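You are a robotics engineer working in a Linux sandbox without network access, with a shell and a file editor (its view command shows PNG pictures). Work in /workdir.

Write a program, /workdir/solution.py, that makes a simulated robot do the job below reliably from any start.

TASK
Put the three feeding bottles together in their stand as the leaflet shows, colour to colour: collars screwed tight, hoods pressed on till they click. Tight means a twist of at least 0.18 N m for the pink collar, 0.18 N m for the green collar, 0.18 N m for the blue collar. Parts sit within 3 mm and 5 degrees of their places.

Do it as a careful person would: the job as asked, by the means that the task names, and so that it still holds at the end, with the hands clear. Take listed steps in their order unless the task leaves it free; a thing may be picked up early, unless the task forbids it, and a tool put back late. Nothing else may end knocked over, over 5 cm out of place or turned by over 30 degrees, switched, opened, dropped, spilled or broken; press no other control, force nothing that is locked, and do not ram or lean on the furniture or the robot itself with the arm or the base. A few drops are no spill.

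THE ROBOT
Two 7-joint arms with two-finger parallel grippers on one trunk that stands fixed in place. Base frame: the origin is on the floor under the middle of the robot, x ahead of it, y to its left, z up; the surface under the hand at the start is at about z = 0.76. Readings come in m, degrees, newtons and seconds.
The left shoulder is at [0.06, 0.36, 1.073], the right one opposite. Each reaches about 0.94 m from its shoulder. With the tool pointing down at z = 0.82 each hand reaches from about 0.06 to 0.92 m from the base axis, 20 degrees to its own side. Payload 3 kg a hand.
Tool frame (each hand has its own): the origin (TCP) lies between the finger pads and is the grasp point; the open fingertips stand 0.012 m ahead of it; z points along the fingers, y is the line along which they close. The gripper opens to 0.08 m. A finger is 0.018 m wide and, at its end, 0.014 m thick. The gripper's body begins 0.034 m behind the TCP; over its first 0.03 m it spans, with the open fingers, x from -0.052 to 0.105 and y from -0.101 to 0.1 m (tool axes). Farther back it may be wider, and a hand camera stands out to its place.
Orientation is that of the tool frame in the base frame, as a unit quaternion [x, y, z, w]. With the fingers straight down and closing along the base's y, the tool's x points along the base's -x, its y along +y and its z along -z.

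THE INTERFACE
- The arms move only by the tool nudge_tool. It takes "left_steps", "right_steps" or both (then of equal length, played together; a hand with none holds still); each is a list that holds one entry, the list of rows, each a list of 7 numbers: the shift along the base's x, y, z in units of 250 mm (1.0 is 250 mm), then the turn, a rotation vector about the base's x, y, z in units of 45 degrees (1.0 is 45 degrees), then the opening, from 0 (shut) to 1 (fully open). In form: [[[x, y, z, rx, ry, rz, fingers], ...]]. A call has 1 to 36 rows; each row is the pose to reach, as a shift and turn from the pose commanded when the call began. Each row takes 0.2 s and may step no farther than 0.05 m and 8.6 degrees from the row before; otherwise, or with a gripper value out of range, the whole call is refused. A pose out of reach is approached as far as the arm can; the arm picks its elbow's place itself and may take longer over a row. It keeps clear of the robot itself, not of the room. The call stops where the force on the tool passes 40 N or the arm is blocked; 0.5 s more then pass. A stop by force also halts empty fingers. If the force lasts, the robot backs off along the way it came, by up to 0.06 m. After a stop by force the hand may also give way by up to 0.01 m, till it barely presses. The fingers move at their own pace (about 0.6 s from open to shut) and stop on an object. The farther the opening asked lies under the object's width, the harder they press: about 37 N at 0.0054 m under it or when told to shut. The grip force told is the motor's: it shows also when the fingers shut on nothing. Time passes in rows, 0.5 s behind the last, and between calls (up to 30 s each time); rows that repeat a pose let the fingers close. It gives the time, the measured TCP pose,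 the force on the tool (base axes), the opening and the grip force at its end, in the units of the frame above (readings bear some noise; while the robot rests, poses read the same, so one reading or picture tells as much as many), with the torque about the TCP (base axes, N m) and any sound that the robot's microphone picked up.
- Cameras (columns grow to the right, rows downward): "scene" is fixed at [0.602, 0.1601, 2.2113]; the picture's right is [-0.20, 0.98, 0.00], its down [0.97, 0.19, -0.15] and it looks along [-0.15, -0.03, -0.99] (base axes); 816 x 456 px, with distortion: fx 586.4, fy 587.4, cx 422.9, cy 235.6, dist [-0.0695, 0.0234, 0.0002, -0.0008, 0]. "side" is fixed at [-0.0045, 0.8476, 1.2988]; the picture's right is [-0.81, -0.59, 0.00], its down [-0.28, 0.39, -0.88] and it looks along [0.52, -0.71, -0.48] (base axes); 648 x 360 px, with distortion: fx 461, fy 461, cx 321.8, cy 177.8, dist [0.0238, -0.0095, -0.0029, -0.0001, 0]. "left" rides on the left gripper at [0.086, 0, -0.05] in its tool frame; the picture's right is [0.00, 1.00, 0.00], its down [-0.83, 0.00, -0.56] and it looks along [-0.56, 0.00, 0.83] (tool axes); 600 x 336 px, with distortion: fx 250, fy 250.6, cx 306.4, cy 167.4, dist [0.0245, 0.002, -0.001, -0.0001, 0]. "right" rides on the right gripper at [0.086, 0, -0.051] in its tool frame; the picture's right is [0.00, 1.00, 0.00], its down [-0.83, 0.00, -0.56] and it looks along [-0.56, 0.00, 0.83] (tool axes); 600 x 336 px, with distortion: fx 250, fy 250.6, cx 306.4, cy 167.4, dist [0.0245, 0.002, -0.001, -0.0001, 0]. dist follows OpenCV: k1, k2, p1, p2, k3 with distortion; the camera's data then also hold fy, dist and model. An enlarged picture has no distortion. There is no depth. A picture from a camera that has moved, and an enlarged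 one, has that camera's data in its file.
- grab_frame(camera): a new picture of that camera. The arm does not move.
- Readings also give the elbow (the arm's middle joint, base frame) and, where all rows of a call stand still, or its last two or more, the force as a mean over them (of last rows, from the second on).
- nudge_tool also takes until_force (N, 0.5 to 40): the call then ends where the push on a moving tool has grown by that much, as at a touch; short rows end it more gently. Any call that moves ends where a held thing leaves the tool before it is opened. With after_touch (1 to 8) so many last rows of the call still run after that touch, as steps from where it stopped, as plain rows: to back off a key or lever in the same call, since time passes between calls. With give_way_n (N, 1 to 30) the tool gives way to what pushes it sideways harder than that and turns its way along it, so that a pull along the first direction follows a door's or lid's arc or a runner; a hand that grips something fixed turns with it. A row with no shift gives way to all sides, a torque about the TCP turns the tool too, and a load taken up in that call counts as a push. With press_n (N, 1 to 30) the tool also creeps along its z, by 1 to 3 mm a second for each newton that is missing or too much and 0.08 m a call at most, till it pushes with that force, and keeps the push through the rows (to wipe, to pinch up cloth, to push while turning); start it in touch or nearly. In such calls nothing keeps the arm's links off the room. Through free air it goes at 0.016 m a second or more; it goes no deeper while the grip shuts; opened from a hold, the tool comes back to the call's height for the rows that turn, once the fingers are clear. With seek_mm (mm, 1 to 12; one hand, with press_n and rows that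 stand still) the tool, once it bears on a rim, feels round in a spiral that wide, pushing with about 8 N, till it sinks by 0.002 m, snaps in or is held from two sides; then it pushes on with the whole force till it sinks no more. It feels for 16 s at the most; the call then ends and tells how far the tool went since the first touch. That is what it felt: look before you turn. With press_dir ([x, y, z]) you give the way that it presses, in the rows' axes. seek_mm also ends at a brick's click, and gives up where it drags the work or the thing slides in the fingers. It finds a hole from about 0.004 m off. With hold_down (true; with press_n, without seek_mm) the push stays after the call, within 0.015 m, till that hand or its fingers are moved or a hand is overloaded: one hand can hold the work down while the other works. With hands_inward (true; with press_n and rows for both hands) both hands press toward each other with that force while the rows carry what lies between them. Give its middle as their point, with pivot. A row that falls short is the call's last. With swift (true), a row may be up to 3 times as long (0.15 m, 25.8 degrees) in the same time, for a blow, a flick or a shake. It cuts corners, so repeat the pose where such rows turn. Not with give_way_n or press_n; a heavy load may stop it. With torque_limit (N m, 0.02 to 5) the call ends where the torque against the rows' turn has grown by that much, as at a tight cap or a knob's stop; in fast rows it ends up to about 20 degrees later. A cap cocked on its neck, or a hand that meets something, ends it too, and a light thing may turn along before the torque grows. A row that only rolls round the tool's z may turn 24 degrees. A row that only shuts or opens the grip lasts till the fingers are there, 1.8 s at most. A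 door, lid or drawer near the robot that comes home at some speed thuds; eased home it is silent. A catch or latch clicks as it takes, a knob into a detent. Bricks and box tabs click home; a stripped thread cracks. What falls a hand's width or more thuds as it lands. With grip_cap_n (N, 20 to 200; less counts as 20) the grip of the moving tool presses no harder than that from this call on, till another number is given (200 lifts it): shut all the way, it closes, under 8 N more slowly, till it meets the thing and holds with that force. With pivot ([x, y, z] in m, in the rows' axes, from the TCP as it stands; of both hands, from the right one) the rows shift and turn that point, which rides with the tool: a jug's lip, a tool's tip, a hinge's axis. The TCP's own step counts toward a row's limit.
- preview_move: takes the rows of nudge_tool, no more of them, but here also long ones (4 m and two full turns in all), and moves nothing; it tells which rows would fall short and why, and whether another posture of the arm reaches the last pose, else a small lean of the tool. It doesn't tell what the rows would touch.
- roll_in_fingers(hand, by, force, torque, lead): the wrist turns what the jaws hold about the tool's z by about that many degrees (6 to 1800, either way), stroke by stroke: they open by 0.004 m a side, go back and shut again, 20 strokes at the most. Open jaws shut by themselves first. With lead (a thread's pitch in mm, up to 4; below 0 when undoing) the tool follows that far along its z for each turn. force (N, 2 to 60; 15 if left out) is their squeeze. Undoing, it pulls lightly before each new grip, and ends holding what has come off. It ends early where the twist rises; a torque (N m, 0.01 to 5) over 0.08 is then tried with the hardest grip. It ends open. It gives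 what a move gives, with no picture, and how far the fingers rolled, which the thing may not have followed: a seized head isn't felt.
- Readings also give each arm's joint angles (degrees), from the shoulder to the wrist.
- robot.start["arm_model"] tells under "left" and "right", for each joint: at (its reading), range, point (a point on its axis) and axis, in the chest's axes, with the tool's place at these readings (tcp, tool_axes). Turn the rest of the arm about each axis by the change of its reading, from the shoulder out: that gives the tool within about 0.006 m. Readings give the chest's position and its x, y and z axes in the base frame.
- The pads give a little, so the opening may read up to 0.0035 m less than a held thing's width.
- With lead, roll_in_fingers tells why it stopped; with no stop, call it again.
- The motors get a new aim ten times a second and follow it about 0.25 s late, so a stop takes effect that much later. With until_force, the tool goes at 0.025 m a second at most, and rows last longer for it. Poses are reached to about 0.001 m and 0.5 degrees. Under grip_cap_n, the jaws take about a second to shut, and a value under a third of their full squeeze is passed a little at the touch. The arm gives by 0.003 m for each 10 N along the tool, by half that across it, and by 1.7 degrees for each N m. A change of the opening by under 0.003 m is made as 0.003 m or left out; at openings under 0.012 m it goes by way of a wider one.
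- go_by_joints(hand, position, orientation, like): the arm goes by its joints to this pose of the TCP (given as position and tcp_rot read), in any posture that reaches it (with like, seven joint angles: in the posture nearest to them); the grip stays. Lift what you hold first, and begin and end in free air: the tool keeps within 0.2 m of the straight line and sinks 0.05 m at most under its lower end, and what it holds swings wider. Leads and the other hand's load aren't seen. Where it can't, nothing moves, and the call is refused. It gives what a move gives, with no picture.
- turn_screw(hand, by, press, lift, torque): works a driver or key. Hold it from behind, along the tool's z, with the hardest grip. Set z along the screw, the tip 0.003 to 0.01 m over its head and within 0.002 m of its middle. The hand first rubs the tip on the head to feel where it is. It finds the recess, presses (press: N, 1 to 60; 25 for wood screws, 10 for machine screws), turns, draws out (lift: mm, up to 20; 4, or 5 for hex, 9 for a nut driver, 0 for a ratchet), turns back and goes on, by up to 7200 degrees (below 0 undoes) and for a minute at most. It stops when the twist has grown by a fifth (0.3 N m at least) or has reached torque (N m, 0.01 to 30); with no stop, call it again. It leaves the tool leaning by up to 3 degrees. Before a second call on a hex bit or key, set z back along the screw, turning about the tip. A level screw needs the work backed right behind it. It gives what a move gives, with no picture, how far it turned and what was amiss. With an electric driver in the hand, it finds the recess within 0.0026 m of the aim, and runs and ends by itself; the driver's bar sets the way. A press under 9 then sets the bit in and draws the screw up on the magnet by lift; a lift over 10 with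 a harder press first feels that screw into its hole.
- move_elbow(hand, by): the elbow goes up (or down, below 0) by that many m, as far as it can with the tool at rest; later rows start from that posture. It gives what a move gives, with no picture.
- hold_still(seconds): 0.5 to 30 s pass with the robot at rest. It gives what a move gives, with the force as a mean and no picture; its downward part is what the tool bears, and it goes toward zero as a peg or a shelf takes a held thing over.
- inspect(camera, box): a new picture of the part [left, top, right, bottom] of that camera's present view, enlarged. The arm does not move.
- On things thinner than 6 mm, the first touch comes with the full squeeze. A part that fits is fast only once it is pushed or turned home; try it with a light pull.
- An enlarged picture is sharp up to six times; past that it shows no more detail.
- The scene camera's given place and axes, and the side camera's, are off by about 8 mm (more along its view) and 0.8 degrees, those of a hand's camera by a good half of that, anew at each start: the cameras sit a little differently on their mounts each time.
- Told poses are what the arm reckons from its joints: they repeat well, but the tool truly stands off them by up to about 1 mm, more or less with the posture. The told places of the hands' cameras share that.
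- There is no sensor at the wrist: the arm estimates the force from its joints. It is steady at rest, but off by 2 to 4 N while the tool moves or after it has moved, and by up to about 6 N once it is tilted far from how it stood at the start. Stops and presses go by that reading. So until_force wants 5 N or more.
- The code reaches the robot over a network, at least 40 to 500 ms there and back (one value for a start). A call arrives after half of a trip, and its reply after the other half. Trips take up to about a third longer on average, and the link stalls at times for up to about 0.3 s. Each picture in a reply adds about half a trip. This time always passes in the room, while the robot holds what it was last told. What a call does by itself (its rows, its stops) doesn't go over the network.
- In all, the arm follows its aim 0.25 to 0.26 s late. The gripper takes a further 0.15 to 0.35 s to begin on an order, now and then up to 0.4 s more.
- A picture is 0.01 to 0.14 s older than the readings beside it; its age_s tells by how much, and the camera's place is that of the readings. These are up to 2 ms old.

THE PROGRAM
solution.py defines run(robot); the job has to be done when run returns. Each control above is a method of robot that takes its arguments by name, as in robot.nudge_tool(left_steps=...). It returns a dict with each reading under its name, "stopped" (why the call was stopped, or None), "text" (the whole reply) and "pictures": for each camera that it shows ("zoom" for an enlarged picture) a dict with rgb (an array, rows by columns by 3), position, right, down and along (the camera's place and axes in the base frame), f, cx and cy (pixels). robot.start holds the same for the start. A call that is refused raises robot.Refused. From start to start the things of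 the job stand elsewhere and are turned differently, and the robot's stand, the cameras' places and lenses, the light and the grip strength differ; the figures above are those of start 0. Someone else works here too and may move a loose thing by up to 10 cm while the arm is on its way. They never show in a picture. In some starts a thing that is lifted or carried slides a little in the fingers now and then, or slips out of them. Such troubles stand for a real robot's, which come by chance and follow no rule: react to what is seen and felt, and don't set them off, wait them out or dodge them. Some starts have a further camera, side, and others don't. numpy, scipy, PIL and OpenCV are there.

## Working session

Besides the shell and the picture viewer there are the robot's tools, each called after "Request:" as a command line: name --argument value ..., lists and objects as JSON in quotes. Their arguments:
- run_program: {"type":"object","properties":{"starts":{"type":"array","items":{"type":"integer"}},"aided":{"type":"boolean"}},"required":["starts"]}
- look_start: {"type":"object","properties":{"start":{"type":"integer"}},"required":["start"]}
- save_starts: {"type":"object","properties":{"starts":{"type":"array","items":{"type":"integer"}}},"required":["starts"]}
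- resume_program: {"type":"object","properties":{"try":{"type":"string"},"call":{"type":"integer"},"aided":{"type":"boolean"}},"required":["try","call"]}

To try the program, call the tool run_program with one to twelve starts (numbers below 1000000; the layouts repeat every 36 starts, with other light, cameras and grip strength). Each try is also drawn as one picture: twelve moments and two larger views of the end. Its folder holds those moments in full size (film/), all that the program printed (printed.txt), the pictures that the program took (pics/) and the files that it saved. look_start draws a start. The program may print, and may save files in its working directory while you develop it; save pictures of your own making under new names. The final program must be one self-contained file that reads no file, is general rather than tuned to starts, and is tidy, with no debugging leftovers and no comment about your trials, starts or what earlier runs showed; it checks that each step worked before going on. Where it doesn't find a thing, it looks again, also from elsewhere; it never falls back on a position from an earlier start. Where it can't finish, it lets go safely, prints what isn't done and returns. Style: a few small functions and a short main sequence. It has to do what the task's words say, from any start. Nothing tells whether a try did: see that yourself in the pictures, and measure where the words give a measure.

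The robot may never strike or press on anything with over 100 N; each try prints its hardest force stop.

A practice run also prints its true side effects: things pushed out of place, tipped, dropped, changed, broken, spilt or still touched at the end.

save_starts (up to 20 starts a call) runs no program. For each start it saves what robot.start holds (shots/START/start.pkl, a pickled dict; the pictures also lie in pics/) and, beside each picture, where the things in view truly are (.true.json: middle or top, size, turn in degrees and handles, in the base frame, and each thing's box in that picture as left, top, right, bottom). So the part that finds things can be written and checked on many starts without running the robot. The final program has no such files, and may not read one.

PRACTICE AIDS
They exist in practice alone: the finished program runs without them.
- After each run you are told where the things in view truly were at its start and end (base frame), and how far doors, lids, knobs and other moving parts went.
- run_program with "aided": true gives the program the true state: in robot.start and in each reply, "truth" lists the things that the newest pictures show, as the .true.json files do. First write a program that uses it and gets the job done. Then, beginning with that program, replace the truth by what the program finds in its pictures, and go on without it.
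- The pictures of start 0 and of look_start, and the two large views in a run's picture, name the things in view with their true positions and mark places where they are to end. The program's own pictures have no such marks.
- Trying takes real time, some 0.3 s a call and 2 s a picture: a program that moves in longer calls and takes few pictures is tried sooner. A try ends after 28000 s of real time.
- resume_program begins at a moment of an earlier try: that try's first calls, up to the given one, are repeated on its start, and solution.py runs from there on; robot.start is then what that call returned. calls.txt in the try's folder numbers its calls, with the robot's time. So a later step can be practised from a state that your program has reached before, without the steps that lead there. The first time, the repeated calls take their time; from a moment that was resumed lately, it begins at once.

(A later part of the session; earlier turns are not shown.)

```bash
cd /workdir && cat src/a_head.py src/b_shapes.py src/c_view.py
```

```text
"""Assemble three feeding bottles in their stand: bottles, vent tubes, teats, collars, hoods."""
import copy
import itertools
from dataclasses import dataclass, field, replace

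import cv2
import numpy as np
from scipy.spatial import ConvexHull
from scipy.spatial.transform import Rotation

TABLE = 0.76
UP = np.array([0.0, 0.0, 1.0])
COLOURS = ("pink", "green", "blue")


def unit(v):
    return v / np.linalg.norm(v, axis=-1, keepdims=True)


def turn(vector):
    """Rotation matrix of a rotation vector in radians."""
    return Rotation.from_rotvec(vector).as_matrix()


def aligning(a, b):
    """The least rotation that takes the direction a to b."""
    axis = np.cross(a, b)
    return turn(axis * np.arctan2(np.linalg.norm(axis), a @ b) / (np.linalg.norm(axis) + 1e-12))


def heading(degrees):
    return np.array([np.cos(np.radians(degrees)), np.sin(np.radians(degrees)), 0.0])


def pointing(yaw, tilt=0.0):
    """Tool axes with the fingers down, leant forward by tilt and then turned by yaw (degrees)."""
    return Rotation.from_euler("ZY", [yaw, -tilt], degrees=True).as_matrix() @ np.diag([-1.0, 1.0, -1.0])


def turned(*profiles):
    """Convex pieces of a solid of revolution, each given by (height, radius) pairs in mm."""
    angles = np.linspace(0, 2 * np.pi, 48, endpoint=False)
    return [np.array([[r * np.cos(a), r * np.sin(a), h] for h, r in profile for a in angles]) / 1000 for profile in profiles]


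def box(xs, ys, zs):
    """Corners of a box, given by its spans in mm."""
    return np.array(list(itertools.product(xs, ys, zs))) / 1000


SHAPES = {
    "ring": turned([(10, 34.5), (32, 34.5)]),
    "bottle": turned([(0, 27.3), (85, 27.8), (98, 20.7)], [(98, 20.7), (114, 20.7)]),
    "tube": turned([(0, 4), (74, 4)], [(74, 4), (88, 16), (99, 16)], [(99, 20), (102, 20)]),
    "flange": turned([(99, 20), (102, 20)]),
    "teat": turned([(0, 11.5), (4.7, 11.5)], [(4.7, 20), (7.9, 20)], [(7.9, 14.4), (15.7, 14.4), (22, 13), (25.7, 10.8), (30.7, 5.7)],
                   [(30.7, 5.2), (37.7, 5.8), (44.2, 2.6)]),
    "nipple": turned([(11, 14.4), (15.7, 14.4), (22, 13), (25.7, 10.8), (30.7, 5.7)], [(30.7, 5.2), (37.7, 5.8), (44.2, 2.6)]),
    "collar": turned([(0, 27), (11.3, 27)], [(11.3, 24), (19.3, 24)]),
    "hood": turned([(0, 27), (4, 27), (20, 26.2), (32, 25), (42, 21), (48, 16.5), (49.5, 12)]),
    "stand": [box((-130, 130), (-44, 44), (0, 10))],
    "rack": [box((-110, 110), (-35, 35), (0, 10))] + [turned([(10, 11), (42, 11)])[0] + [x, 0, 0] for x in (-0.075, 0, 0.075)],
    "leaflet": [np.array([[x, y, z] for y in (-0.215, 0.215) for x, z in ((-0.09, 0), (0.064, 0.266), (0.09, 0))])],
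}
SHAPES["squeezed teat"] = [piece * [1, 0.73, 1] for piece in SHAPES["teat"]]


def hand_shape(opening):
    """Convex pieces of the gripper in its tool frame; the two fingers come first."""
    gap = 500 * opening
    finger = np.vstack([box((-9, 9), (gap, gap + 14), (-8, 12)), box((-11, 11), (gap + 6, gap + 26), (-34,))])
    return [finger, finger * [1, -1, 1], np.vstack([box((-19, 19), (-101, 101), (-34,)), box((-31, 31), (-103, 103), (-70, -100))]),
            box((-52, -28), (-25, 25), (-45, -85)), box((68, 105), (-16, 16), (-34, -70)), box((28, 80), (-12, 12), (-55, -100)),
            turned([(-100, 46), (-150, 46)])[0]]


@dataclass(eq=False)
class Thing:
    """A rigid thing: the middle of its foot, and its axes with z from foot to top."""
    kind: str
    colour: str
    place: np.ndarray
    frame: np.ndarray
    match: float = 0.0

    def __str__(self):
        return f"{self.colour} {self.kind}" if self.colour in COLOURS else self.kind

    def pieces(self):
        return [piece @ self.frame.T + self.place for piece in SHAPES[self.kind]]

    def at(self, height):
        return self.place + height * self.frame[:, 2]

    def middle(self):
        heights = np.vstack(SHAPES[self.kind])[:, 2]
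        return self.at((heights.min() + heights.max()) / 2)

    def lean(self):
        """Degrees between its axis and the vertical."""
        return np.degrees(np.arccos(np.clip(self.frame[2, 2], -1, 1)))

    def placed(self, place, frame):
        """The thing, known in a frame at this pose, in the outer frame."""
        return self.moved(place, frame, np.zeros(3))

    def moved(self, shift, spin, pivot):
        return replace(self, place=spin @ (self.place - pivot) + pivot + shift, frame=spin @ self.frame)
def chroma(rgb):
    logs = np.log(cv2.GaussianBlur(rgb.astype(np.float32), (0, 0), 0.9) + 6)
    return logs[..., [0, 2]] - logs[..., 1:2]


def wood_chroma(rgb):
    """Colour of the table top, against which all other colours are judged."""
    values = chroma(rgb).reshape(-1, 2)
    counts, reds, blues = np.histogram2d(*values[values[:, 0] - values[:, 1] > 0.28].T, bins=60, range=[(-0.1, 0.5), (-0.6, 0.0)])
    red, blue = np.unravel_index(cv2.GaussianBlur(counts, (0, 0), 1.5).argmax(), counts.shape)
    return np.float32([reds[red], blues[blue]]) + 0.005


def tints(rgb, wood):
    """For each colour a picture that is about 1 or more where it shows and 0 elsewhere."""
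    red, blue = np.moveaxis(chroma(rgb) - wood, -1, 0)
    warm, pale = 0.86 * red + 0.5 * blue, 0.86 * blue - 0.5 * red
    wedges = {"pink": (warm - 0.04, 1.5 * (0.48 - pale), 3 * pale + 0.1),
              "green": (-warm - 0.05, 1.5 * (0.5 - pale), 3 * pale + 0.15),
              "blue": (pale - 0.29, 2.5 * (0.17 - warm), 2 * warm + 1.1),
              "purple": (warm - 0.08, 1.5 * (pale - 0.33)),
              "amber": (-1.4 * pale - 0.04, warm + 0.45),
              "white": (1.1 * pale - 0.04, 2 * (0.5 - pale), 0.4 - 2 * np.abs(warm)),
              "wood": (0.4 - 2.5 * np.hypot(warm, pale),)}
    return {name: np.maximum(0, np.minimum.reduce(wedge)) / np.float32(0.2) for name, wedge in wedges.items()}


def sample(image, pixels, outside=0.0):
    return cv2.remap(image, np.float32(pixels), None, cv2.INTER_LINEAR, borderMode=cv2.BORDER_CONSTANT, borderValue=outside)


def paint(image, corners, value):
    cv2.fillConvexPoly(image, cv2.convexHull(np.int32(np.clip(corners, -8000, 8000) * 8)), value, shift=3)


class View:
    """A picture of a hand's camera; mount is that camera's error (shift and turn along its own axes)."""

    def __init__(self, picture, wood, mount):
        self.told = np.array(picture["position"]), np.array([picture[k] for k in ("right", "down", "along")]).T
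        self.f, self.centre = picture["f"], np.array([picture["cx"], picture["cy"]])
        self.hues = np.float32(picture["rgb"] - 0.75 * picture["rgb"].mean(2, keepdims=True))
        self.tints = tints(picture["rgb"], wood)
        self.clear = np.ones(picture["rgb"].shape[:2], np.float32)
        self.remount(mount)

    def remount(self, mount):
        eye, axes = self.told
        self.eye, self.axes = eye + axes @ mount[:3], axes @ turn(mount[3:])

    def project(self, points):
        local = (points - self.eye) @ self.axes
        return self.centre + self.f * local[..., :2] / np.maximum(local[..., 2:], 0.01)

    def hiding(self, pieces):
        """The view with all that these pieces cover marked as unseen."""
        view, clear = copy.copy(self), np.ones_like(self.clear)
        for piece in pieces:
            paint(clear, self.project(piece), 0)
        view.clear = self.clear * cv2.erode(clear, np.ones((9, 9)))
        return view

    def within(self, place, frame):
        """The whole view, in a frame at this pose."""
        view = copy.copy(self)
        view.eye, view.axes, view.clear = (self.eye - place) @ frame, frame.T @ self.axes, np.ones_like(self.clear)
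        return view

    def outline(self, thing):
        """Points on the thing's outline (base frame) and the outward normals there (in the picture)."""
        points, normals, hulls = [], [], []
        for piece in thing.pieces():
            hull = cv2.convexHull(np.float32(self.project(piece)), returnPoints=False).ravel()
            corners = piece[np.append(hull, hull[0])]
            sides = np.diff(self.project(corners), axis=0)
            lengths = np.linalg.norm(sides, axis=1) + 1e-9
            outward = sides[:, ::-1] * [1, -1] / lengths[:, None]
            stops = np.arange(0, lengths.sum(), max(2.0, lengths.sum() / 150))
            side, part = np.divmod(np.interp(stops, np.append(0, lengths.cumsum()), np.arange(len(corners))) * 0.999999, 1)
            side = side.astype(int)
            points.append(corners[side] + part[:, None] * (corners[side + 1] - corners[side]))
            normals.append(outward[side])
            hulls.append((outward, (outward * self.project(corners[1:])).sum(1)))
        points, normals = np.vstack(points), np.vstack(normals)
        beside = self.project(points) + 0.2 * normals
        free = np.all([(beside @ outward.T > bounds).any(1) for outward, bounds in hulls], 0)
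        return points[free], normals[free]

    def edges(self, thing, reach):
        """For the outline's points in view: the pixels to the edge that shows (nan if none), and how a shift changes that."""
        points, normals = self.outline(thing)
        pixels, normals = self.project(points)[:, None], normals[:, None]
        steps = np.arange(-reach - 3, reach + 2.1, 0.5)[:, None]
        tint = sample(self.tints[thing.colour], pixels + steps * normals, np.nan)
        drop = np.nan_to_num(tint[:, :-6] - tint[:, 6:])
        best = np.nan_to_num(np.minimum(drop, 1.5) - tint[:, 6:] - 0.4 * (steps[3:-3, 0] / reach) ** 2, nan=-9).argmax(1)
        across = steps[3 + best, None] + np.arange(-2.5, 4.1, 0.5)[:, None]
        colours = sample(self.hues, pixels + across * normals)
        colours = colours - colours[:, -2:].mean(1, keepdims=True)
        inner = colours[:, :2].mean(1, keepdims=True)
        cover = np.clip((colours * inner).sum(2) / ((inner ** 2).sum(2) + 1), 0, 1)
        gaps = np.where(drop[np.arange(len(best)), best] > 0.25, across[:, 0, 0] - 0.25 + 0.5 * cover.sum(1), np.nan)
        local = (points - self.eye) @ self.axes
        pulls = np.c_[normals[:, 0], -(normals[:, 0] * local[:, :2]).sum(1) / local[:, 2]] * self.f / local[:, 2:] @ self.axes.T
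        seen = sample(self.clear, pixels + [[-3], [3]] * normals).min(1) > 0.99
        return points[seen], gaps[seen], pulls[seen]


SLIDES = (0.01, 0.01, 0, 0, 0, 0.1)
FLOATS = (0.01, 0.01, 0.005, 0.1, 0.1, 0.1)
SLIPS = (0.005, 0.001, 0.005, 0, 0.1, 0)
SINKS = (0, 0.001, 0.005, 0, 0, 0)
MOUNT = (0.004, 0.004, 0.008, 0.008, 0.008, 0.008)


def fit(things, views, freedom=SLIDES, reach=0.008, mount=None):
    """Moves things as one body till their outlines lie on the edges seen; given a camera's mount, refines that as well."""
    spread = np.append(freedom, np.zeros(6) if mount is None else MOUNT)
    for span in np.geomspace(reach, 0.0015, 5):
        pivot, rows, misses, scales = things[0].middle(), [], [], []
        for view, thing in itertools.product(views, things):
            detail = view.f / np.linalg.norm(thing.middle() - view.eye)
            points, gaps, pulls = view.edges(thing, max(2, round(span * detail)))
            rows.append(np.c_[pulls, np.cross(points - pivot, pulls), -pulls @ view.axes, -np.cross(points - view.eye, pulls) @ view.axes])
            misses.append(gaps)
            scales.append(np.full(len(gaps), max(0.7, span * detail / 4)))
        rows, misses, scales = np.vstack(rows) * spread, np.nan_to_num(np.concatenate(misses), nan=1e3), np.concatenate(scales)
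        step, known = np.zeros(12), np.append(np.zeros(6), np.zeros(6) if mount is None else mount / MOUNT)
        for width in (8, 6, 4, 3, 3):
            weights = np.maximum(0, 1 - ((misses - rows @ step) / (width * scales)) ** 2) ** 2 / (3 * scales) ** 2
            step = np.linalg.solve(rows.T * weights @ rows + np.eye(12), rows.T @ (weights * misses) - known)
        left, step = misses - rows @ step, step * spread
        things = [thing.moved(step[:3], turn(step[3:6]), pivot) for thing in things]
        if mount is not None:
            mount += step[6:]
            for view in views:
                view.remount(mount)
    match = (np.abs(left) < 2 * scales).sum() / max(len(left), 30)
    return [replace(thing, match=match) for thing in things]
```

```bash
cd /workdir && cat src/d_find.py src/e_chain.py src/f_arm.py src/g_room.py
```

```text
CELL = 0.004
CORNER = np.array([0.05, -0.7])
GRID = CORNER + CELL * np.moveaxis(np.mgrid[:270, :390], 0, -1)


def overhead(views, colour, z):
    """Map of how surely the views show a colour at height z."""
    total, count = 0, 0.3
    for view in views:
        pixels = view.project(np.dstack([GRID, np.full(GRID.shape[:2], z)]))
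        total = total + sample(np.minimum(view.tints[colour], 1) * view.clear, pixels)
        count = count + sample(view.clear, pixels)
    return total / count


def footprint(thing, shape, corner):
    mask = np.zeros(shape, np.float32)
    for piece in thing.pieces():
        paint(mask, (piece[:, 1::-1] - corner[::-1]) / CELL, 1)
    return mask


def likeness(seen, thing):
    """Map of how well the thing's footprint, shifted there from the origin, fits a colour map."""
    half = int(np.abs(np.vstack(thing.pieces())[:, :2]).max() / CELL) + 6
    inside = footprint(thing, (2 * half + 1,) * 2, np.full(2, -half * CELL))
    around = cv2.dilate(inside, np.ones((9, 9))) - cv2.dilate(inside, np.ones((3, 3)))
    return cv2.filter2D(seen, -1, inside / inside.sum() - 0.6 * around / around.sum(), borderType=cv2.BORDER_CONSTANT)


def find_stand(views):
    """The three rings, in a row on their white plate."""
    maps = {colour: likeness(overhead(views, colour, TABLE + 0.025), Thing("ring", colour, np.zeros(3), np.eye(3))) for colour in COLOURS}
    white, guesses = overhead(views, "white", TABLE + 0.01), []
    for yaw in range(0, 180, 4):
        frame, offsets = turn(np.radians(yaw) * UP), np.outer((-1, 0, 1), 0.086 * heading(yaw))
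        plate = likeness(white, Thing("stand", "white", np.zeros(3), frame))
        for order in itertools.permutations(COLOURS):
            score = plate + 2 * np.minimum.reduce([np.roll(maps[c], -np.int32(np.round(o[:2] / CELL)), (0, 1)) for c, o in zip(order, offsets)])
            middle = np.append(GRID.reshape(-1, 2)[score.argmax()], TABLE)
            guesses.append((score.max(), [Thing("ring", c, middle + o, frame) for c, o in zip(order, offsets)]))
    guesses.sort(key=lambda guess: -guess[0])
    found = []
    while guesses and len(found) < 3:
        found.append(fit(guesses[0][1], views, reach=0.015))
        guesses = [guess for guess in guesses if np.linalg.norm(guess[1][1].place - guesses[0][1][1].place) > 0.03]
    return max(found, key=lambda rings: rings[0].match)


def find_table(views):
    """Lowest and highest corner of the table top, which stands in a corner of the room."""
    wood = overhead(views, "wood", TABLE) > 0.4
    back = np.flatnonzero(wood.sum(1) * CELL > 0.25).max()
    right = np.flatnonzero(wood[back - 80:back].mean(0) > 0.4).min()
    x, y = GRID[back, right]
    return np.array([x - 0.55, y]), np.array([x, y + 1.1])


def resting(kind, colour, leans, yaws):
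    """The thing with its middle over the origin and lying on the table, in each of these attitudes (degrees)."""
    things = [Thing(kind, colour, np.zeros(3), Rotation.from_euler("ZY", angles, degrees=True).as_matrix())
              for angles in itertools.product(yaws, leans)]
    return [replace(t, place=np.append(-t.middle()[:2], TABLE - np.vstack(t.pieces())[:, 2].min())) for t in things]


def find(views, attitudes, allowed, freedom=SLIDES, tries=6, height=None):
    """Fits of a thing at the likeliest allowed places, the best first."""
    seen = overhead(views, attitudes[0].colour, height or attitudes[0].middle()[2])
    scores = np.array([likeness(seen, attitude) for attitude in attitudes])
    peaks, found = scores.max(0) * allowed, []
    while peaks.max() > 0.12 and len(found) < tries:
        row, column = np.unravel_index(peaks.argmax(), peaks.shape)
        attitude = attitudes[scores[:, row, column].argmax()]
        found += fit([replace(attitude, place=attitude.place + np.append(GRID[row, column], 0))], views, freedom, 0.014)
        cv2.circle(peaks, (int(column), int(row)), 8, 0, -1)
    return sorted(found, key=lambda thing: -thing.match)
class Chain:
    """Kinematics of one arm, for many postures at once (joint angles in radians)."""

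    def __init__(self, model, chest):
        self.at, (self.low, self.high) = np.radians(model["at"]), np.radians(model["range"]).T
        self.points, self.axes = np.array(model["point"]) + chest, unit(np.array(model["axis"]))
        self.tcp, self.tool = np.array(model["tcp"]) + chest, np.array(model["tool_axes"]).T
        self.cross = [np.cross(np.eye(3), axis) for axis in self.axes]

    def forward(self, q):
        """Points and axes of the joints, and place and axes of the tool."""
        R, t = np.tile(np.eye(3), (len(q), 1, 1)), np.zeros((len(q), 3))
        points, axes = [], []
        for angle, point, axis, K in zip((q - self.at).T[:, :, None, None], self.points, self.axes, self.cross):
            points.append(R @ point + t)
            axes.append(R @ axis)
            R = R @ (np.eye(3) + np.sin(angle) * K + (1 - np.cos(angle)) * (K @ K))
            t = points[-1] - R @ point
        return np.stack(points, 1), np.stack(axes, 1), R @ self.tcp + t, R @ self.tool

    def refine(self, q, places, frames, steps=30):
        """Postures near q that reach the poses, drawn toward a raised elbow; and which of them do reach."""
        low, high = self.low + 0.12, self.high - 0.12
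        low[3] = 0.75
        for step in range(steps + 1):
            points, axes, tcp, R = self.forward(q)
            spin = Rotation.from_matrix(frames @ R.transpose(0, 2, 1)).as_rotvec()
            miss = np.concatenate([places - tcp, 0.3 * spin], 1)
            if step == steps:
                return q, np.linalg.norm(miss, axis=1) < 0.001
            J = np.concatenate([np.cross(axes, tcp[:, None] - points), 0.3 * axes], 2)
            stiff = np.full(q.shape, 0.004 if step < steps - 8 else 0.0002) + 5.0 * ((q <= low) | (q >= high)) * (step % 3 > 0)
            pull = np.zeros(q.shape)
            if step < steps - 8:
                stiff[:, 2] += 0.02
                pull[:, 2] = -0.02 * q[:, 2]
            change = np.linalg.solve(J @ J.transpose(0, 2, 1) + stiff[:, :, None] * np.eye(7),
                                     J @ miss[:, :, None] + pull[:, :, None])[:, :, 0]
            q = np.clip(q + change / np.maximum(1, np.abs(change).max(1, keepdims=True) / 0.5), low, high)

    def strain(self, q):
        """How awkward postures are: elbow swung aside, wrist twisted, joints near their ends."""
        near_end = np.maximum(0, 0.45 - np.minimum(q - self.low, self.high - q))
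        return q[..., 2] ** 2 + 0.1 * q[..., 4] ** 2 + 4 * (near_end ** 2).sum(-1) + 0.3 * np.maximum(0, 1.1 - q[..., 3])

    def inverse(self, places, frames):
        """The easiest posture for each pose, and its strain (infinite where it is out of reach)."""
        middle = (self.low[6] + self.high[6]) / 2
        seeds = np.array([[0, 0.2, 0, 1.9, twist, 1.0, middle + roll] for twist in (-1.2, 1.2) for roll in (-1.9, 0, 1.9)])
        reach = places - 0.2 * frames[:, :, 2] - self.points[0]
        q = np.tile(seeds, (len(places), 1, 1))
        q[:, :, 0] = (self.axes[0, 2] * np.arctan2(reach[:, 1], reach[:, 0]))[:, None]
        q, reached = self.refine(q.reshape(-1, 7), places.repeat(len(seeds), 0), frames.repeat(len(seeds), 0))
        strain = np.where(reached, self.strain(q), np.inf).reshape(len(places), -1)
        return q.reshape(len(places), -1, 7)[np.arange(len(places)), strain.argmin(1)], strain.min(1)


class Trouble(Exception):
    """A step did not go as it should."""


class Arm:
    """One arm with its gripper and camera. load is the part that it holds and sight where that seems to be, in the tool frame."""

    def __init__(self, robot, side, readings):
        self.robot, self.side, self.readings = robot, side, readings
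        self.chain = Chain(robot.start["arm_model"][side], np.array(robot.start["chest position"]))
        self.inward = 1 if side == "right" else -1
        self.opening, self.mount = 0.08, np.zeros(6)
        self.load = self.sight = self.wood = None
        self.lens = View(robot.start["pictures"][side], np.zeros(2), self.mount).within(*self.pose())

    def read(self, name):
        return np.array(self.readings[f"{self.side}_{name}"], float)

    def pose(self):
        return self.read("position"), Rotation.from_quat(self.read("tcp_rot")).as_matrix()

    def width(self):
        return float(self.read("gripper_width"))

    def posture(self):
        return np.radians(self.read("joint angles"))

    def held(self):
        """The load in the base frame."""
        return self.load.placed(*self.pose())

    def hold(self, part):
        """Takes note of a part as the load, which the jaws have centred between them, and of how it looks there."""
        place, frame = self.pose()
        load, flat = part.moved(-place, frame.T, place), np.array([1, 0, 1])
        along, axis = -load.place @ load.frame[:, 2], unit(load.frame[:, 2] * flat)
        axes = np.array([np.cross([0, 1, 0], axis), [0, 1, 0], axis]).T
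        self.load = self.sight = replace(load, place=load.at(along) * flat - along * axis, frame=axes)
        slip = self.slip(self.look(self.held()))
        self.sight = slip.placed(self.sight.place, self.sight.frame)

    def slip(self, view):
        """How the load seems to have moved, in its own frame, since its sight was noted."""
        soft, sight = self.load.kind == "teat", self.sight.placed(*self.pose())
        model = Thing("squeezed teat" if soft else self.load.kind, self.load.colour, np.zeros(3), np.eye(3))
        return fit([model], [view.within(sight.place, sight.frame)], SINKS if soft else SLIPS, 0.012)[0]

    def check_load(self, view):
        """Sees whether the load has slid in the fingers, and takes note of it."""
        slip = self.slip(view)
        if slip.match < 0.35:
            raise Trouble(f"the {self.load} is not seen in the fingers")
        slip = replace(slip, kind=self.load.kind, place=slip.place * [1, 0, 1])
        if np.linalg.norm(slip.place) > 0.0015 or slip.lean() > 3:
            self.load, self.sight = (slip.placed(thing.place, thing.frame) for thing in (self.load, self.sight))

    def order(self, control, **arguments):
        try:
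            reply = getattr(self.robot, control)(**arguments)
        except self.robot.Refused as refusal:
            raise Trouble(refusal) from refusal
        self.readings.update(reply)
        if reply["stopped"] and not {"until_force", "torque_limit", "seek_mm"} & set(arguments):
            raise Trouble(reply["stopped"])
        return reply

    def nudge(self, shift=(0, 0, 0), spin=(0, 0, 0), rows=1, **options):
        """Shifts (m) and turns (degrees) the tool in even rows, and lets it come to rest."""
        whole = np.append(np.divide(shift, 0.25), np.divide(spin, 45))
        steps = [[*(whole * min(1, k / rows)).tolist(), self.opening / 0.08] for k in range(1, rows + 2)]
        return self.order("nudge_tool", **{f"{self.side}_steps": [steps]}, **options)

    def glide(self, place, frame=None, pace=0.03, **options):
        """Goes straight to a pose; pace is the length of a row."""
        now, axes = self.pose()
        spin = Rotation.from_matrix((axes if frame is None else frame) @ axes.T).as_rotvec(degrees=True)
        rows = max(np.linalg.norm(place - now) / pace, np.linalg.norm(spin) / 7, 1)
        return self.nudge(place - now, spin, min(35, int(np.ceil(rows))), **options)

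    def touch(self, place):
        """Goes gently toward a place; tells whether something was met on the way."""
        return bool(self.glide(place, pace=0.005, until_force=7)["stopped"])

    def press(self, force, turn_by=0, rows=6, **options):
        """Pushes straight down with a force, turning about the vertical meanwhile."""
        return self.nudge(spin=turn_by * UP, rows=rows, press_n=force, press_dir=[0, 0, -1], **options)

    def jaws(self, opening, **options):
        self.opening = float(np.clip(opening, 0, 0.08))
        self.nudge(**options)

    def swing(self, place, frame, posture):
        self.order("go_by_joints", hand=self.side, position=place.tolist(), orientation=Rotation.from_matrix(frame).as_quat().tolist(),
                   like=np.degrees(posture).tolist())

    def look(self, *things):
        """A picture from the hand's camera, enlarged on the given things."""
        place, frame = self.pose()
        low, high = np.zeros(2), np.array(self.lens.clear.shape[::-1])
        if things:
            pixels = self.lens.project((np.vstack([p for thing in things for p in thing.pieces()]) - place) @ frame)
            low, high = np.clip(pixels.min(0) - 24, 0, high - 48), np.clip(pixels.max(0) + 24, 48, high)
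        picture = self.robot.inspect(camera=self.side, box=np.int32([*low, *high]).tolist())["pictures"]["zoom"]
        if self.wood is None:
            self.wood = wood_chroma(picture["rgb"])
        own = hand_shape(self.width())[:2] + (self.load.pieces() if self.load else [])
        return View(picture, self.wood, self.mount).hiding([piece @ frame.T + place for piece in own])
def skin(pieces):
    """Points about 7 mm apart on the surfaces of convex pieces."""
    points = []
    for piece in pieces:
        count = int(np.ptp(piece, axis=0).max() / 0.006) + 2
        mix = np.array([(i, j, count - i - j) for i in range(count + 1) for j in range(count + 1 - i)]) / count
        points.append((mix @ piece[ConvexHull(piece).simplices]).reshape(-1, 3))
    points = np.vstack(points)
    return np.vstack([points[np.unique(np.round(points / 0.007) @ [1, 1e3, 1e6], return_index=True)[1]], *pieces[:2]])


class Room:
    """How much free space there is round the things and the walls; all that lies under a thing counts as filled."""

    def __init__(self, things, table):
        tops = np.zeros(GRID.shape[:2])
        for piece in (piece for thing in things for piece in thing.pieces()):
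            mask = np.zeros(tops.shape, np.uint8)
            paint(mask, (piece[:, 1::-1] - CORNER[::-1]) / CELL, 1)
            roofs = ConvexHull(piece).equations
            roofs = roofs[roofs[:, 2] > 0.2]
            heights = (-(GRID[mask > 0] @ roofs[:, :2].T + roofs[:, 3]) / roofs[:, 2]).min(1)
            tops[mask > 0] = np.maximum(tops[mask > 0], heights)
        if table:
            tops[(GRID[..., 0] > table[1][0]) | (GRID[..., 1] < table[0][1] - 0.11)] = 3
        self.free = np.array([cv2.distanceTransform(np.uint8(tops < TABLE + CELL * (layer + 0.5)), cv2.DIST_L2, 5) for layer in range(75)]) * CELL

    def gap(self, points, limit):
        """Distance from the points to the nearest obstacle, as far as limit."""
        cells = np.int32(np.round((points - np.append(CORNER, TABLE)) / CELL))
        rows, columns = np.moveaxis(np.clip(cells[..., :2], 0, np.array(GRID.shape[:2]) - 1), -1, 0)
        gaps = np.minimum(limit, 3 * (points[..., 2] - TABLE - 0.002))
        for down in range(int(limit / CELL)):
            layers = np.clip(cells[..., 2] - down, 0, len(self.free) - 1)
            gaps = np.minimum(gaps, np.hypot(self.free[layers, rows, columns], down * CELL))
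        return gaps

    def margin(self, arm, postures, opening, load=None):
        """For each posture the least gap that the hand, its load and the links leave."""
        joints, axes, places, frames = arm.chain.forward(postures)
        hand = skin(hand_shape(opening) + (load.pieces() if load else []))
        elbow, wrist, across = joints[:, 3], joints[:, 5], 0.065 * arm.inward * axes[:, 5]
        links = [elbow + 0.07 * axes[:, 3], elbow - 0.07 * axes[:, 3], (elbow + wrist) / 2, (elbow + 2 * wrist) / 3 + across, wrist + across,
                 wrist, places - 0.19 * frames[:, :, 2], places - 0.25 * frames[:, :, 2]]
        return np.minimum(self.gap(hand @ frames.transpose(0, 2, 1) + places[:, None], 0.04).min(1),
                          self.gap(np.stack(links, 1), 0.1).min(1) - 0.06)


@dataclass
class Pose:
    """A pose of the tool with the posture that reaches it and what it costs in awkwardness and lack of room."""
    place: np.ndarray
    frame: np.ndarray
    posture: np.ndarray
    opening: float = 0.08
    cost: float = 0.0
    number: int = 0


def ranked(arm, room, places, frames, opening, costs=0.0, rise=0.0):
    """Those of the poses that the arm reaches, and can rise from, without touching anything; the best first."""
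    places, frames = np.array(places), np.array(frames)
    postures, strains = arm.chain.inverse(places, frames)
    usable = np.flatnonzero(strains < np.inf)
    if not len(usable):
        return []
    usable = usable[arm.chain.refine(postures[usable], places[usable] + rise * UP, frames[usable])[1]]
    margins = np.zeros(len(places))
    margins[usable] = room.margin(arm, postures[usable], opening)
    across = np.maximum(0, arm.inward * (places[:, 1] - 0.14) - 0.14)
    costs = costs + strains + 5 * np.maximum(0, 1 - margins / 0.022) ** 3 + 20 * across + 0.02 * np.abs(postures - arm.posture()).sum(1)
    return [Pose(places[k], frames[k], postures[k], opening, costs[k], k) for k in np.argsort(costs) if margins[k] > 0.003]


def raised(arm, pose, height, farthest=np.inf):
    """The pose lifted as near to a height as the arm reaches, and drawn back to x = farthest."""
    places = np.array([[min(pose.place[0], farthest), pose.place[1], z] for z in np.linspace(max(height, pose.place[2]), pose.place[2], 12)])
    postures, reached = arm.chain.refine(np.tile(pose.posture, (12, 1)), places, np.tile(pose.frame, (12, 1, 1)))
    return replace(pose, place=places[reached.argmax()], posture=postures[reached.argmax()]) if reached.any() else pose


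def rise(arm, by):
    """Lifts the tool straight up, as far as the arm reaches."""
    place, frame = arm.pose()
    arm.glide(raised(arm, Pose(place, frame, arm.posture()), place[2] + by).place)


def travel(arm, room, goal):
    """Goes to a pose in free air, by a detour where the direct way is tight."""
    start = Pose(*arm.pose(), arm.posture())
    halfway = (start.posture + goal.posture) / 2
    middle = Pose(*(value[0] for value in arm.chain.forward(halfway[None])[2:]), halfway)
    first, between, last = (raised(arm, pose, 1.2, 0.48) for pose in (start, middle, goal))
    ways = [[goal], [between, goal], [first, goal], [last, goal], [first, last, goal]]
    margins = []
    for way in ways:
        path = np.vstack([np.linspace(a.posture, b.posture, 24) for a, b in zip([start, *way], way)])
        margins.append(room.margin(arm, path, arm.width(), arm.load)[1:].min() - 0.003 * len(way))
        if margins[-1] > 0.025:
            break
    if max(margins) < -0.003:
        raise Trouble("there is no free way for the arm")
    for pose in ways[np.argmax(margins)]:
        arm.swing(pose.place, pose.frame, pose.posture)
```

```bash
cd /workdir && cat src/h_bench.py src/i_plan.py
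```

```text
KINDS = ("bottle", "tube", "teat", "collar", "hood")
LOOKOUTS = {"left": [(0.37, 0.5), (0.52, 0.2)], "right": [(0.38, -0.27), (0.36, -0.02), (0.52, -0.2)]}


class Bench:
    """The arms and all that is known of the table. stacks holds, for each colour, the ring and the parts put on it."""

    def __init__(self, robot):
        readings = dict(robot.start)
        self.arms = [Arm(robot, side, readings) for side in LOOKOUTS]
        self.table, self.fixtures, self.loose, self.stacks = None, [], [], {}

    def rings(self):
        return [stack[0] for stack in self.stacks.values()]

    def things(self):
        plate = [replace(ring, kind="stand", colour="white") for ring in self.rings()[1:2]]
        return self.fixtures + self.loose + plate + [thing for stack in self.stacks.values() for thing in stack]

    def room(self, *without):
        return Room([thing for thing in self.things() if thing not in without], self.table)

    def go(self, arm, goal):
        """Takes an arm to a pose in free air, once the other arm is out of the way."""
        for other in self.arms:
            if other is not arm and np.linalg.norm(other.pose()[0][:2] - LOOKOUTS[other.side][0]) > 0.01:
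                travel(other, self.room(), self.lookout(other, LOOKOUTS[other.side][0]))
        travel(arm, self.room(), goal)

    def lookout(self, arm, spot):
        place, frame = np.append(spot, 1.17), pointing(0, -10)
        return Pose(place, frame, arm.chain.inverse(place[None], frame[None])[0][0])

    def overview(self):
        """Pictures of the whole table, by arm."""
        views = {}
        for arm in self.arms:
            for spot in LOOKOUTS[arm.side][::-1]:
                self.go(arm, self.lookout(arm, spot))
                views.setdefault(arm, []).append(arm.look())
        return views

    def note_stand(self, rings):
        """Takes note of where the rings are; what stands in them has moved with them."""
        moved = {ring.colour: [ring] for ring in rings}
        for colour, (ring, *parts) in self.stacks.items():
            moved[colour] += [replace(part, place=part.place + moved[colour][0].place - ring.place) for part in parts]
        self.stacks = moved

    def note_furniture(self, views):
        self.note_stand(find_stand(views))
        self.table, self.fixtures = find_table(views), []
        for kind, yaws in (("leaflet", range(-30, 31, 3)), ("rack", range(0, 180, 6))):
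            allowed = self.open_table() & (GRID[..., 0] < self.table[1][0] - 0.06)
            self.fixtures += find(views, resting(kind, "white", [0], yaws), allowed, height=TABLE + 0.01)[:1]

    def open_table(self):
        """Map of the table top where neither the stand nor the leaflet is."""
        taken = sum(footprint(thing, GRID.shape[:2], CORNER) for thing in self.things() if thing.kind in ("stand", "leaflet"))
        return ((GRID > self.table[0]) & (GRID < self.table[1])).all(2) & (taken == 0)

    def calibrate(self, arm, views):
        """Finds how the arm's camera sits on its mount, from looks at the rings from several sides."""
        middle, close = self.rings()[1].place, []
        facing = np.degrees(np.arctan2(*(middle - arm.chain.points[0])[1::-1]))
        for side, height in ((-1, 0.22), (0, 0.1), (1, 0.22)):
            aims = np.array(list(itertools.product((75, 60, 45, 30), (0.02, 0.06, 0.1), (0, 0.03, 0.06))))
            places = [middle - back * heading(facing + side * yaw) + (height + rise) * UP for yaw, back, rise in aims]
            frames = [pointing(facing + side * yaw, -8) for yaw in aims[:, 0]]
            for pose in ranked(arm, self.room(), places, frames, 0.08, aims @ [-0.03, 10, 15], 0.05)[:1]:
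                self.go(arm, pose)
                close.append(arm.look(*self.rings()))
        rings = fit(self.rings(), views + close, reach=0.016, mount=arm.mount)
        self.note_stand(fit(rings, views + close, reach=0.004, mount=arm.mount))

    def note_parts(self, views):
        """Finds the parts that are neither in the stand nor in a hand."""
        kept = [part for stack in self.stacks.values() for part in stack] + [arm.load for arm in self.arms if arm.load]
        wanted = [(kind, {"tube": "purple", "teat": "amber"}.get(kind, colour)) for kind in KINDS for colour in COLOURS]
        for part in kept:
            if part.kind != "ring":
                wanted.remove((part.kind, part.colour))
        allowed, found, self.loose = self.open_table(), [], []
        for kind, colour in dict.fromkeys(wanted):
            if kind == "tube":
                found += find(views, resting(kind, colour, [81], range(0, 360, 10)), allowed, FLOATS)
            else:
                found += find(views, resting(kind, colour, [0], [0]), allowed)
        for part in sorted(found, key=lambda part: -part.match):
            apart = all(np.linalg.norm((part.middle() - other.middle())[:2]) > 0.025 for other in self.loose if other.colour == part.colour)
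            if (part.kind, part.colour) in wanted and part.match > 0.4 and apart:
                wanted.remove((part.kind, part.colour))
                self.loose.append(part)
        for stack in self.stacks.values():
            for kind, colour in dict.fromkeys(wanted):
                if KINDS.index(kind) == len(stack) - 1 and (colour == stack[0].colour or colour not in COLOURS):
                    perched = Thing(kind, colour, np.append(stack[-1].place[:2], TABLE + HANDLING[kind].seat + 0.005), np.eye(3))
                    self.loose += [part for part in fit([perched], views, FLOATS, 0.015) if part.match > 0.5]

    def survey(self):
        views = self.overview()
        self.note_furniture(sum(views.values(), []))
        for arm in self.arms[::-1]:
            if not arm.mount.any():
                self.calibrate(arm, views[arm])
        self.note_furniture(sum(views.values(), []))
        self.note_parts(sum(views.values(), []))

    def confirm(self, arm):
        """A wide look from where the arm is, to see that no part lies near it where none is known."""
        view = arm.look()
        rest = view.hiding([piece for thing in self.things() for piece in thing.pieces()])
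        near = cv2.erode(np.uint8(self.open_table()), np.ones((11, 11))) * (np.linalg.norm(GRID - arm.pose()[0][:2], axis=2) < 0.22)
        strange = near * sum(overhead([rest], colour, TABLE) for colour in (*COLOURS, "purple", "amber"))
        if cv2.blur(np.float32(strange), (5, 5)).max() > 0.3:
            raise Trouble("something on the table has moved")
        return view
@dataclass(frozen=True)
class Handling:
    """How a kind of part is gripped and where it belongs (m and N)."""
    tips: float  # the lowest height on the part to which the fingers may reach
    opening: float  # of the jaws before and after the grip
    width: float  # that the jaws read when they hold it
    squeeze: float
    seat: float  # height of its foot over the table when it is in place
    clear: float  # how far over that it is free of what it goes into
    drop: float = 0.0  # how far over its place it is let go


HANDLING = {"bottle": Handling(0.1, 0.062, 0.039, 30, 0.01, 0.022),
            "tube": Handling(0.0885, 0.054, 0.0375, 20, 0.025, 0.1, 0.013),
            "teat": Handling(0.01, 0.046, 0.021, 20, 0.122, 0.005),
            "collar": Handling(0.0125, 0.064, 0.0455, 200, 0.1135, 0.053),
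            "hood": Handling(0.013, 0.07, 0.0525, 200, 0.125, 0.041)}
LEANS = (0, 15, -15, 30, -30, 40, -40, 50, -50, 60, -60, 70, -70)
YAWS = range(0, 360, 15)
PITCH = 0.003


def slant_cost(frames):
    """Cost of leaning the hand, forward or (far more) sideways."""
    return 2 * np.arccos(np.clip(-frames[:, 2, 2], -1, 1)) ** 2 + 15 * frames[:, 2, 1] ** 2


def grips(arm, room, part, leans, steep=0.7):
    """For each lean of the hand against the part's axis, the best pose that grips the part."""
    how, aims = HANDLING[part.kind], np.array(list(itertools.product(YAWS, leans)))
    frames = part.frame @ np.array([pointing(*aim) for aim in aims])
    aims, frames = aims[-frames[:, 2, 2] > steep], frames[-frames[:, 2, 2] > steep]
    if not len(aims):
        return {}
    heights = how.tips + 0.008 * np.cos(np.radians(aims[:, 1:])) + 0.009 * np.abs(np.sin(np.radians(aims[:, 1:])))
    poses = ranked(arm, room, part.at(heights) - 0.004 * frames[:, :, 2], frames, how.opening, slant_cost(frames), max(0.06, how.clear + 0.015))
    return {aims[pose.number, 1]: pose for pose in poses[::-1]}


def stem_grips(arm, room, tube):
    """Poses that grip a lying tube by its stem; jaws that stand askew turn it as they shut."""
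    azimuth, poses = np.degrees(np.arctan2(*tube.frame[1::-1, 2])), []
    for skew, opening in ((0, 0.026), (30, 0.036), (55, 0.054)):
        aims = np.array(list(itertools.product({skew, -skew, 180 + skew, 180 - skew}, (0, 20, -20, 35, -35), (0.058, 0.045, 0.032, 0.02), (0.005, 0.009))))
        frames = np.array([pointing(azimuth + yaw, tilt) for yaw, tilt in aims[:, :2]])
        costs = slant_cost(frames) + skew / 15 + 30 * (0.058 - aims[:, 2]) + 400 * (aims[:, 3] - 0.005)
        poses += ranked(arm, room, tube.at(aims[:, 2:3]) - aims[:, 3:] * frames[:, :, 2], frames, opening, costs, 0.06)[:1]
    return poses


def destination(bench, part, colour):
    """The part as it is to stand on a stack."""
    return replace(part, place=np.append(bench.stacks[colour][-1].middle()[:2], TABLE + HANDLING[part.kind].seat), frame=np.eye(3))


def any_ways(bench, part, room):
    """Ways (cost, arm, grip) to take a part at all, the best first."""
    ways = [(pose.cost, arm, pose) for arm in bench.arms for pose in grips(arm, room, part, LEANS).values()]
    if part.kind == "tube":
        ways += [(pose.cost, arm, pose) for arm in bench.arms for pose in stem_grips(arm, room, part)]
    return sorted(ways, key=lambda way: way[0])


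def direct_ways(bench, part, colour):
    """Ways (cost, arm, grip) to take a part such that the same hand can put it on a stack, the best first."""
    goal, ways = destination(bench, part, colour), []
    goal.place = goal.place + HANDLING[part.kind].drop * UP
    here, there = bench.room(part), bench.room(part, *bench.stacks[colour])
    for arm in bench.arms:
        picks = grips(arm, here, part, LEANS)
        seats = grips(arm, there, goal, list(picks), 0.3) if picks else {}
        ways += [(picks[lean].cost + seat.cost, arm, picks[lean]) for lean, seat in seats.items()]
    return sorted(ways, key=lambda way: way[0])


def foreseen(bench, kind):
    """The bench as it will be when the parts of a kind are put on."""
    later = copy.copy(bench)
    later.loose = [part for part in bench.loose if KINDS.index(part.kind) >= KINDS.index(kind)]
    later.stacks = {colour: stack + [destination(bench, replace(stack[0], kind=k), colour) for k in KINDS[len(stack) - 1:KINDS.index(kind) + 1]]
                    for colour, stack in bench.stacks.items()}
    return later


def standing_poses(bench, arm, colour):
    """Poses in which the arm's load stands in its place on a stack, the best first."""
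    how, level = HANDLING[arm.load.kind], pointing(0)
    frames = np.array([turn(np.radians(yaw) * UP) @ aligning(level @ arm.load.frame[:, 2], UP) @ level for yaw in YAWS])
    places = destination(bench, arm.load, colour).place + how.drop * UP - frames @ arm.load.place
    return ranked(arm, bench.room(*bench.stacks[colour]), places, frames, how.opening, slant_cost(frames), how.clear + 0.015)


def open_spots(bench, radius):
    """Places on the table with room round them, those within easy reach of both arms first."""
    free = np.uint8(bench.open_table())
    free = cv2.erode(free, np.ones((11, 11))) * (sum(footprint(thing, free.shape, CORNER) for thing in bench.things()) == 0)
    room = cv2.distanceTransform(np.uint8(free), cv2.DIST_L2, 5) * CELL
    scores = (room > radius + 0.008) * (1 + np.minimum(room, radius + 0.04) - 0.15 * np.linalg.norm(GRID - [0.42, 0.1], axis=2))
    while scores.max() > 0:
        row, column = np.unravel_index(scores.argmax(), scores.shape)
        yield GRID[row, column]
        cv2.circle(scores, (int(column), int(row)), 12, 0, -1)


def resting_pose(bench, arm):
    """A pose that lays the arm's load down where it will be easy to take."""
    held, frame, options = arm.held(), arm.pose()[1], []
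    if held.lean() < 30:
        frame = aligning(held.frame[:, 2], UP) @ frame
    frames = np.array([turn(np.radians(yaw) * UP) @ frame for yaw in range(0, 360, 45)])
    opening = min(0.08, arm.width() + 0.018)
    outline, fingers = np.vstack(arm.load.pieces()) @ frame.T, np.vstack(hand_shape(opening)) @ frame.T
    middle, z = frames @ arm.load.middle(), TABLE + max(0.001 - outline[:, 2].min(), 0.006 - fingers[:, 2].min())
    radius = np.linalg.norm((outline - frame @ arm.load.middle())[:, :2], axis=1).max()
    later, colour = foreseen(bench, held.kind), held.colour if held.colour in COLOURS else bench.rings()[1].colour
    for spot in itertools.islice(open_spots(bench, radius), 8):
        poses = ranked(arm, bench.room(), np.c_[spot - middle[:, :2], np.full(8, z)], frames, opening, rise=0.06)
        for pose in poses[:6 if held.lean() > 30 else 1]:
            ways = direct_ways(later, arm.load.placed(pose.place, pose.frame), colour)
            options.append((0.3 * pose.cost + (ways[0][0] if ways else 20), pose))
        if options and min(cost for cost, _ in options) < (3.3 if held.lean() > 30 else 0.7):
            break
    if not options:
        raise Trouble(f"there is no room to put the {held} down")
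    return min(options, key=lambda option: option[0])[1]


def screw_stroke(bench, colour):
    """The arm, first pose and angle of the best stroke for turning a collar."""
    room, collar, options = bench.room(*bench.stacks[colour]), bench.stacks[colour][-1], []
    for arm in bench.arms:
        for pose in grips(arm, room, replace(collar, frame=np.eye(3)), [0]).values():
            postures = np.tile(pose.posture, (20, 1))
            postures[:, 6] = (arm.chain.low[6] + arm.chain.high[6]) / 2 + arm.inward * np.radians(np.arange(-142.5, 150, 15))
            frames, margins = arm.chain.forward(postures)[3], room.margin(arm, postures, pose.opening)
            for first, count in itertools.product(range(16), (4, 6, 8, 11)):
                if first + count < 20 and margins[first:first + count + 1].min() > 0.003:
                    cost = pose.cost - count / 4 - 100 * min(0.012, margins[first:first + count + 1].min()) + abs(first + count / 2 - 9.5) / 20
                    yaw = np.degrees(np.arctan2(-frames[first, 1, 0], -frames[first, 0, 0]))
                    options.append((cost, arm, replace(pose, frame=pointing(yaw), posture=postures[first]), 15 * count))
    if not options:
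        raise Trouble(f"no hand can turn the {collar}")
    return min(options, key=lambda option: option[0])[1:]
```

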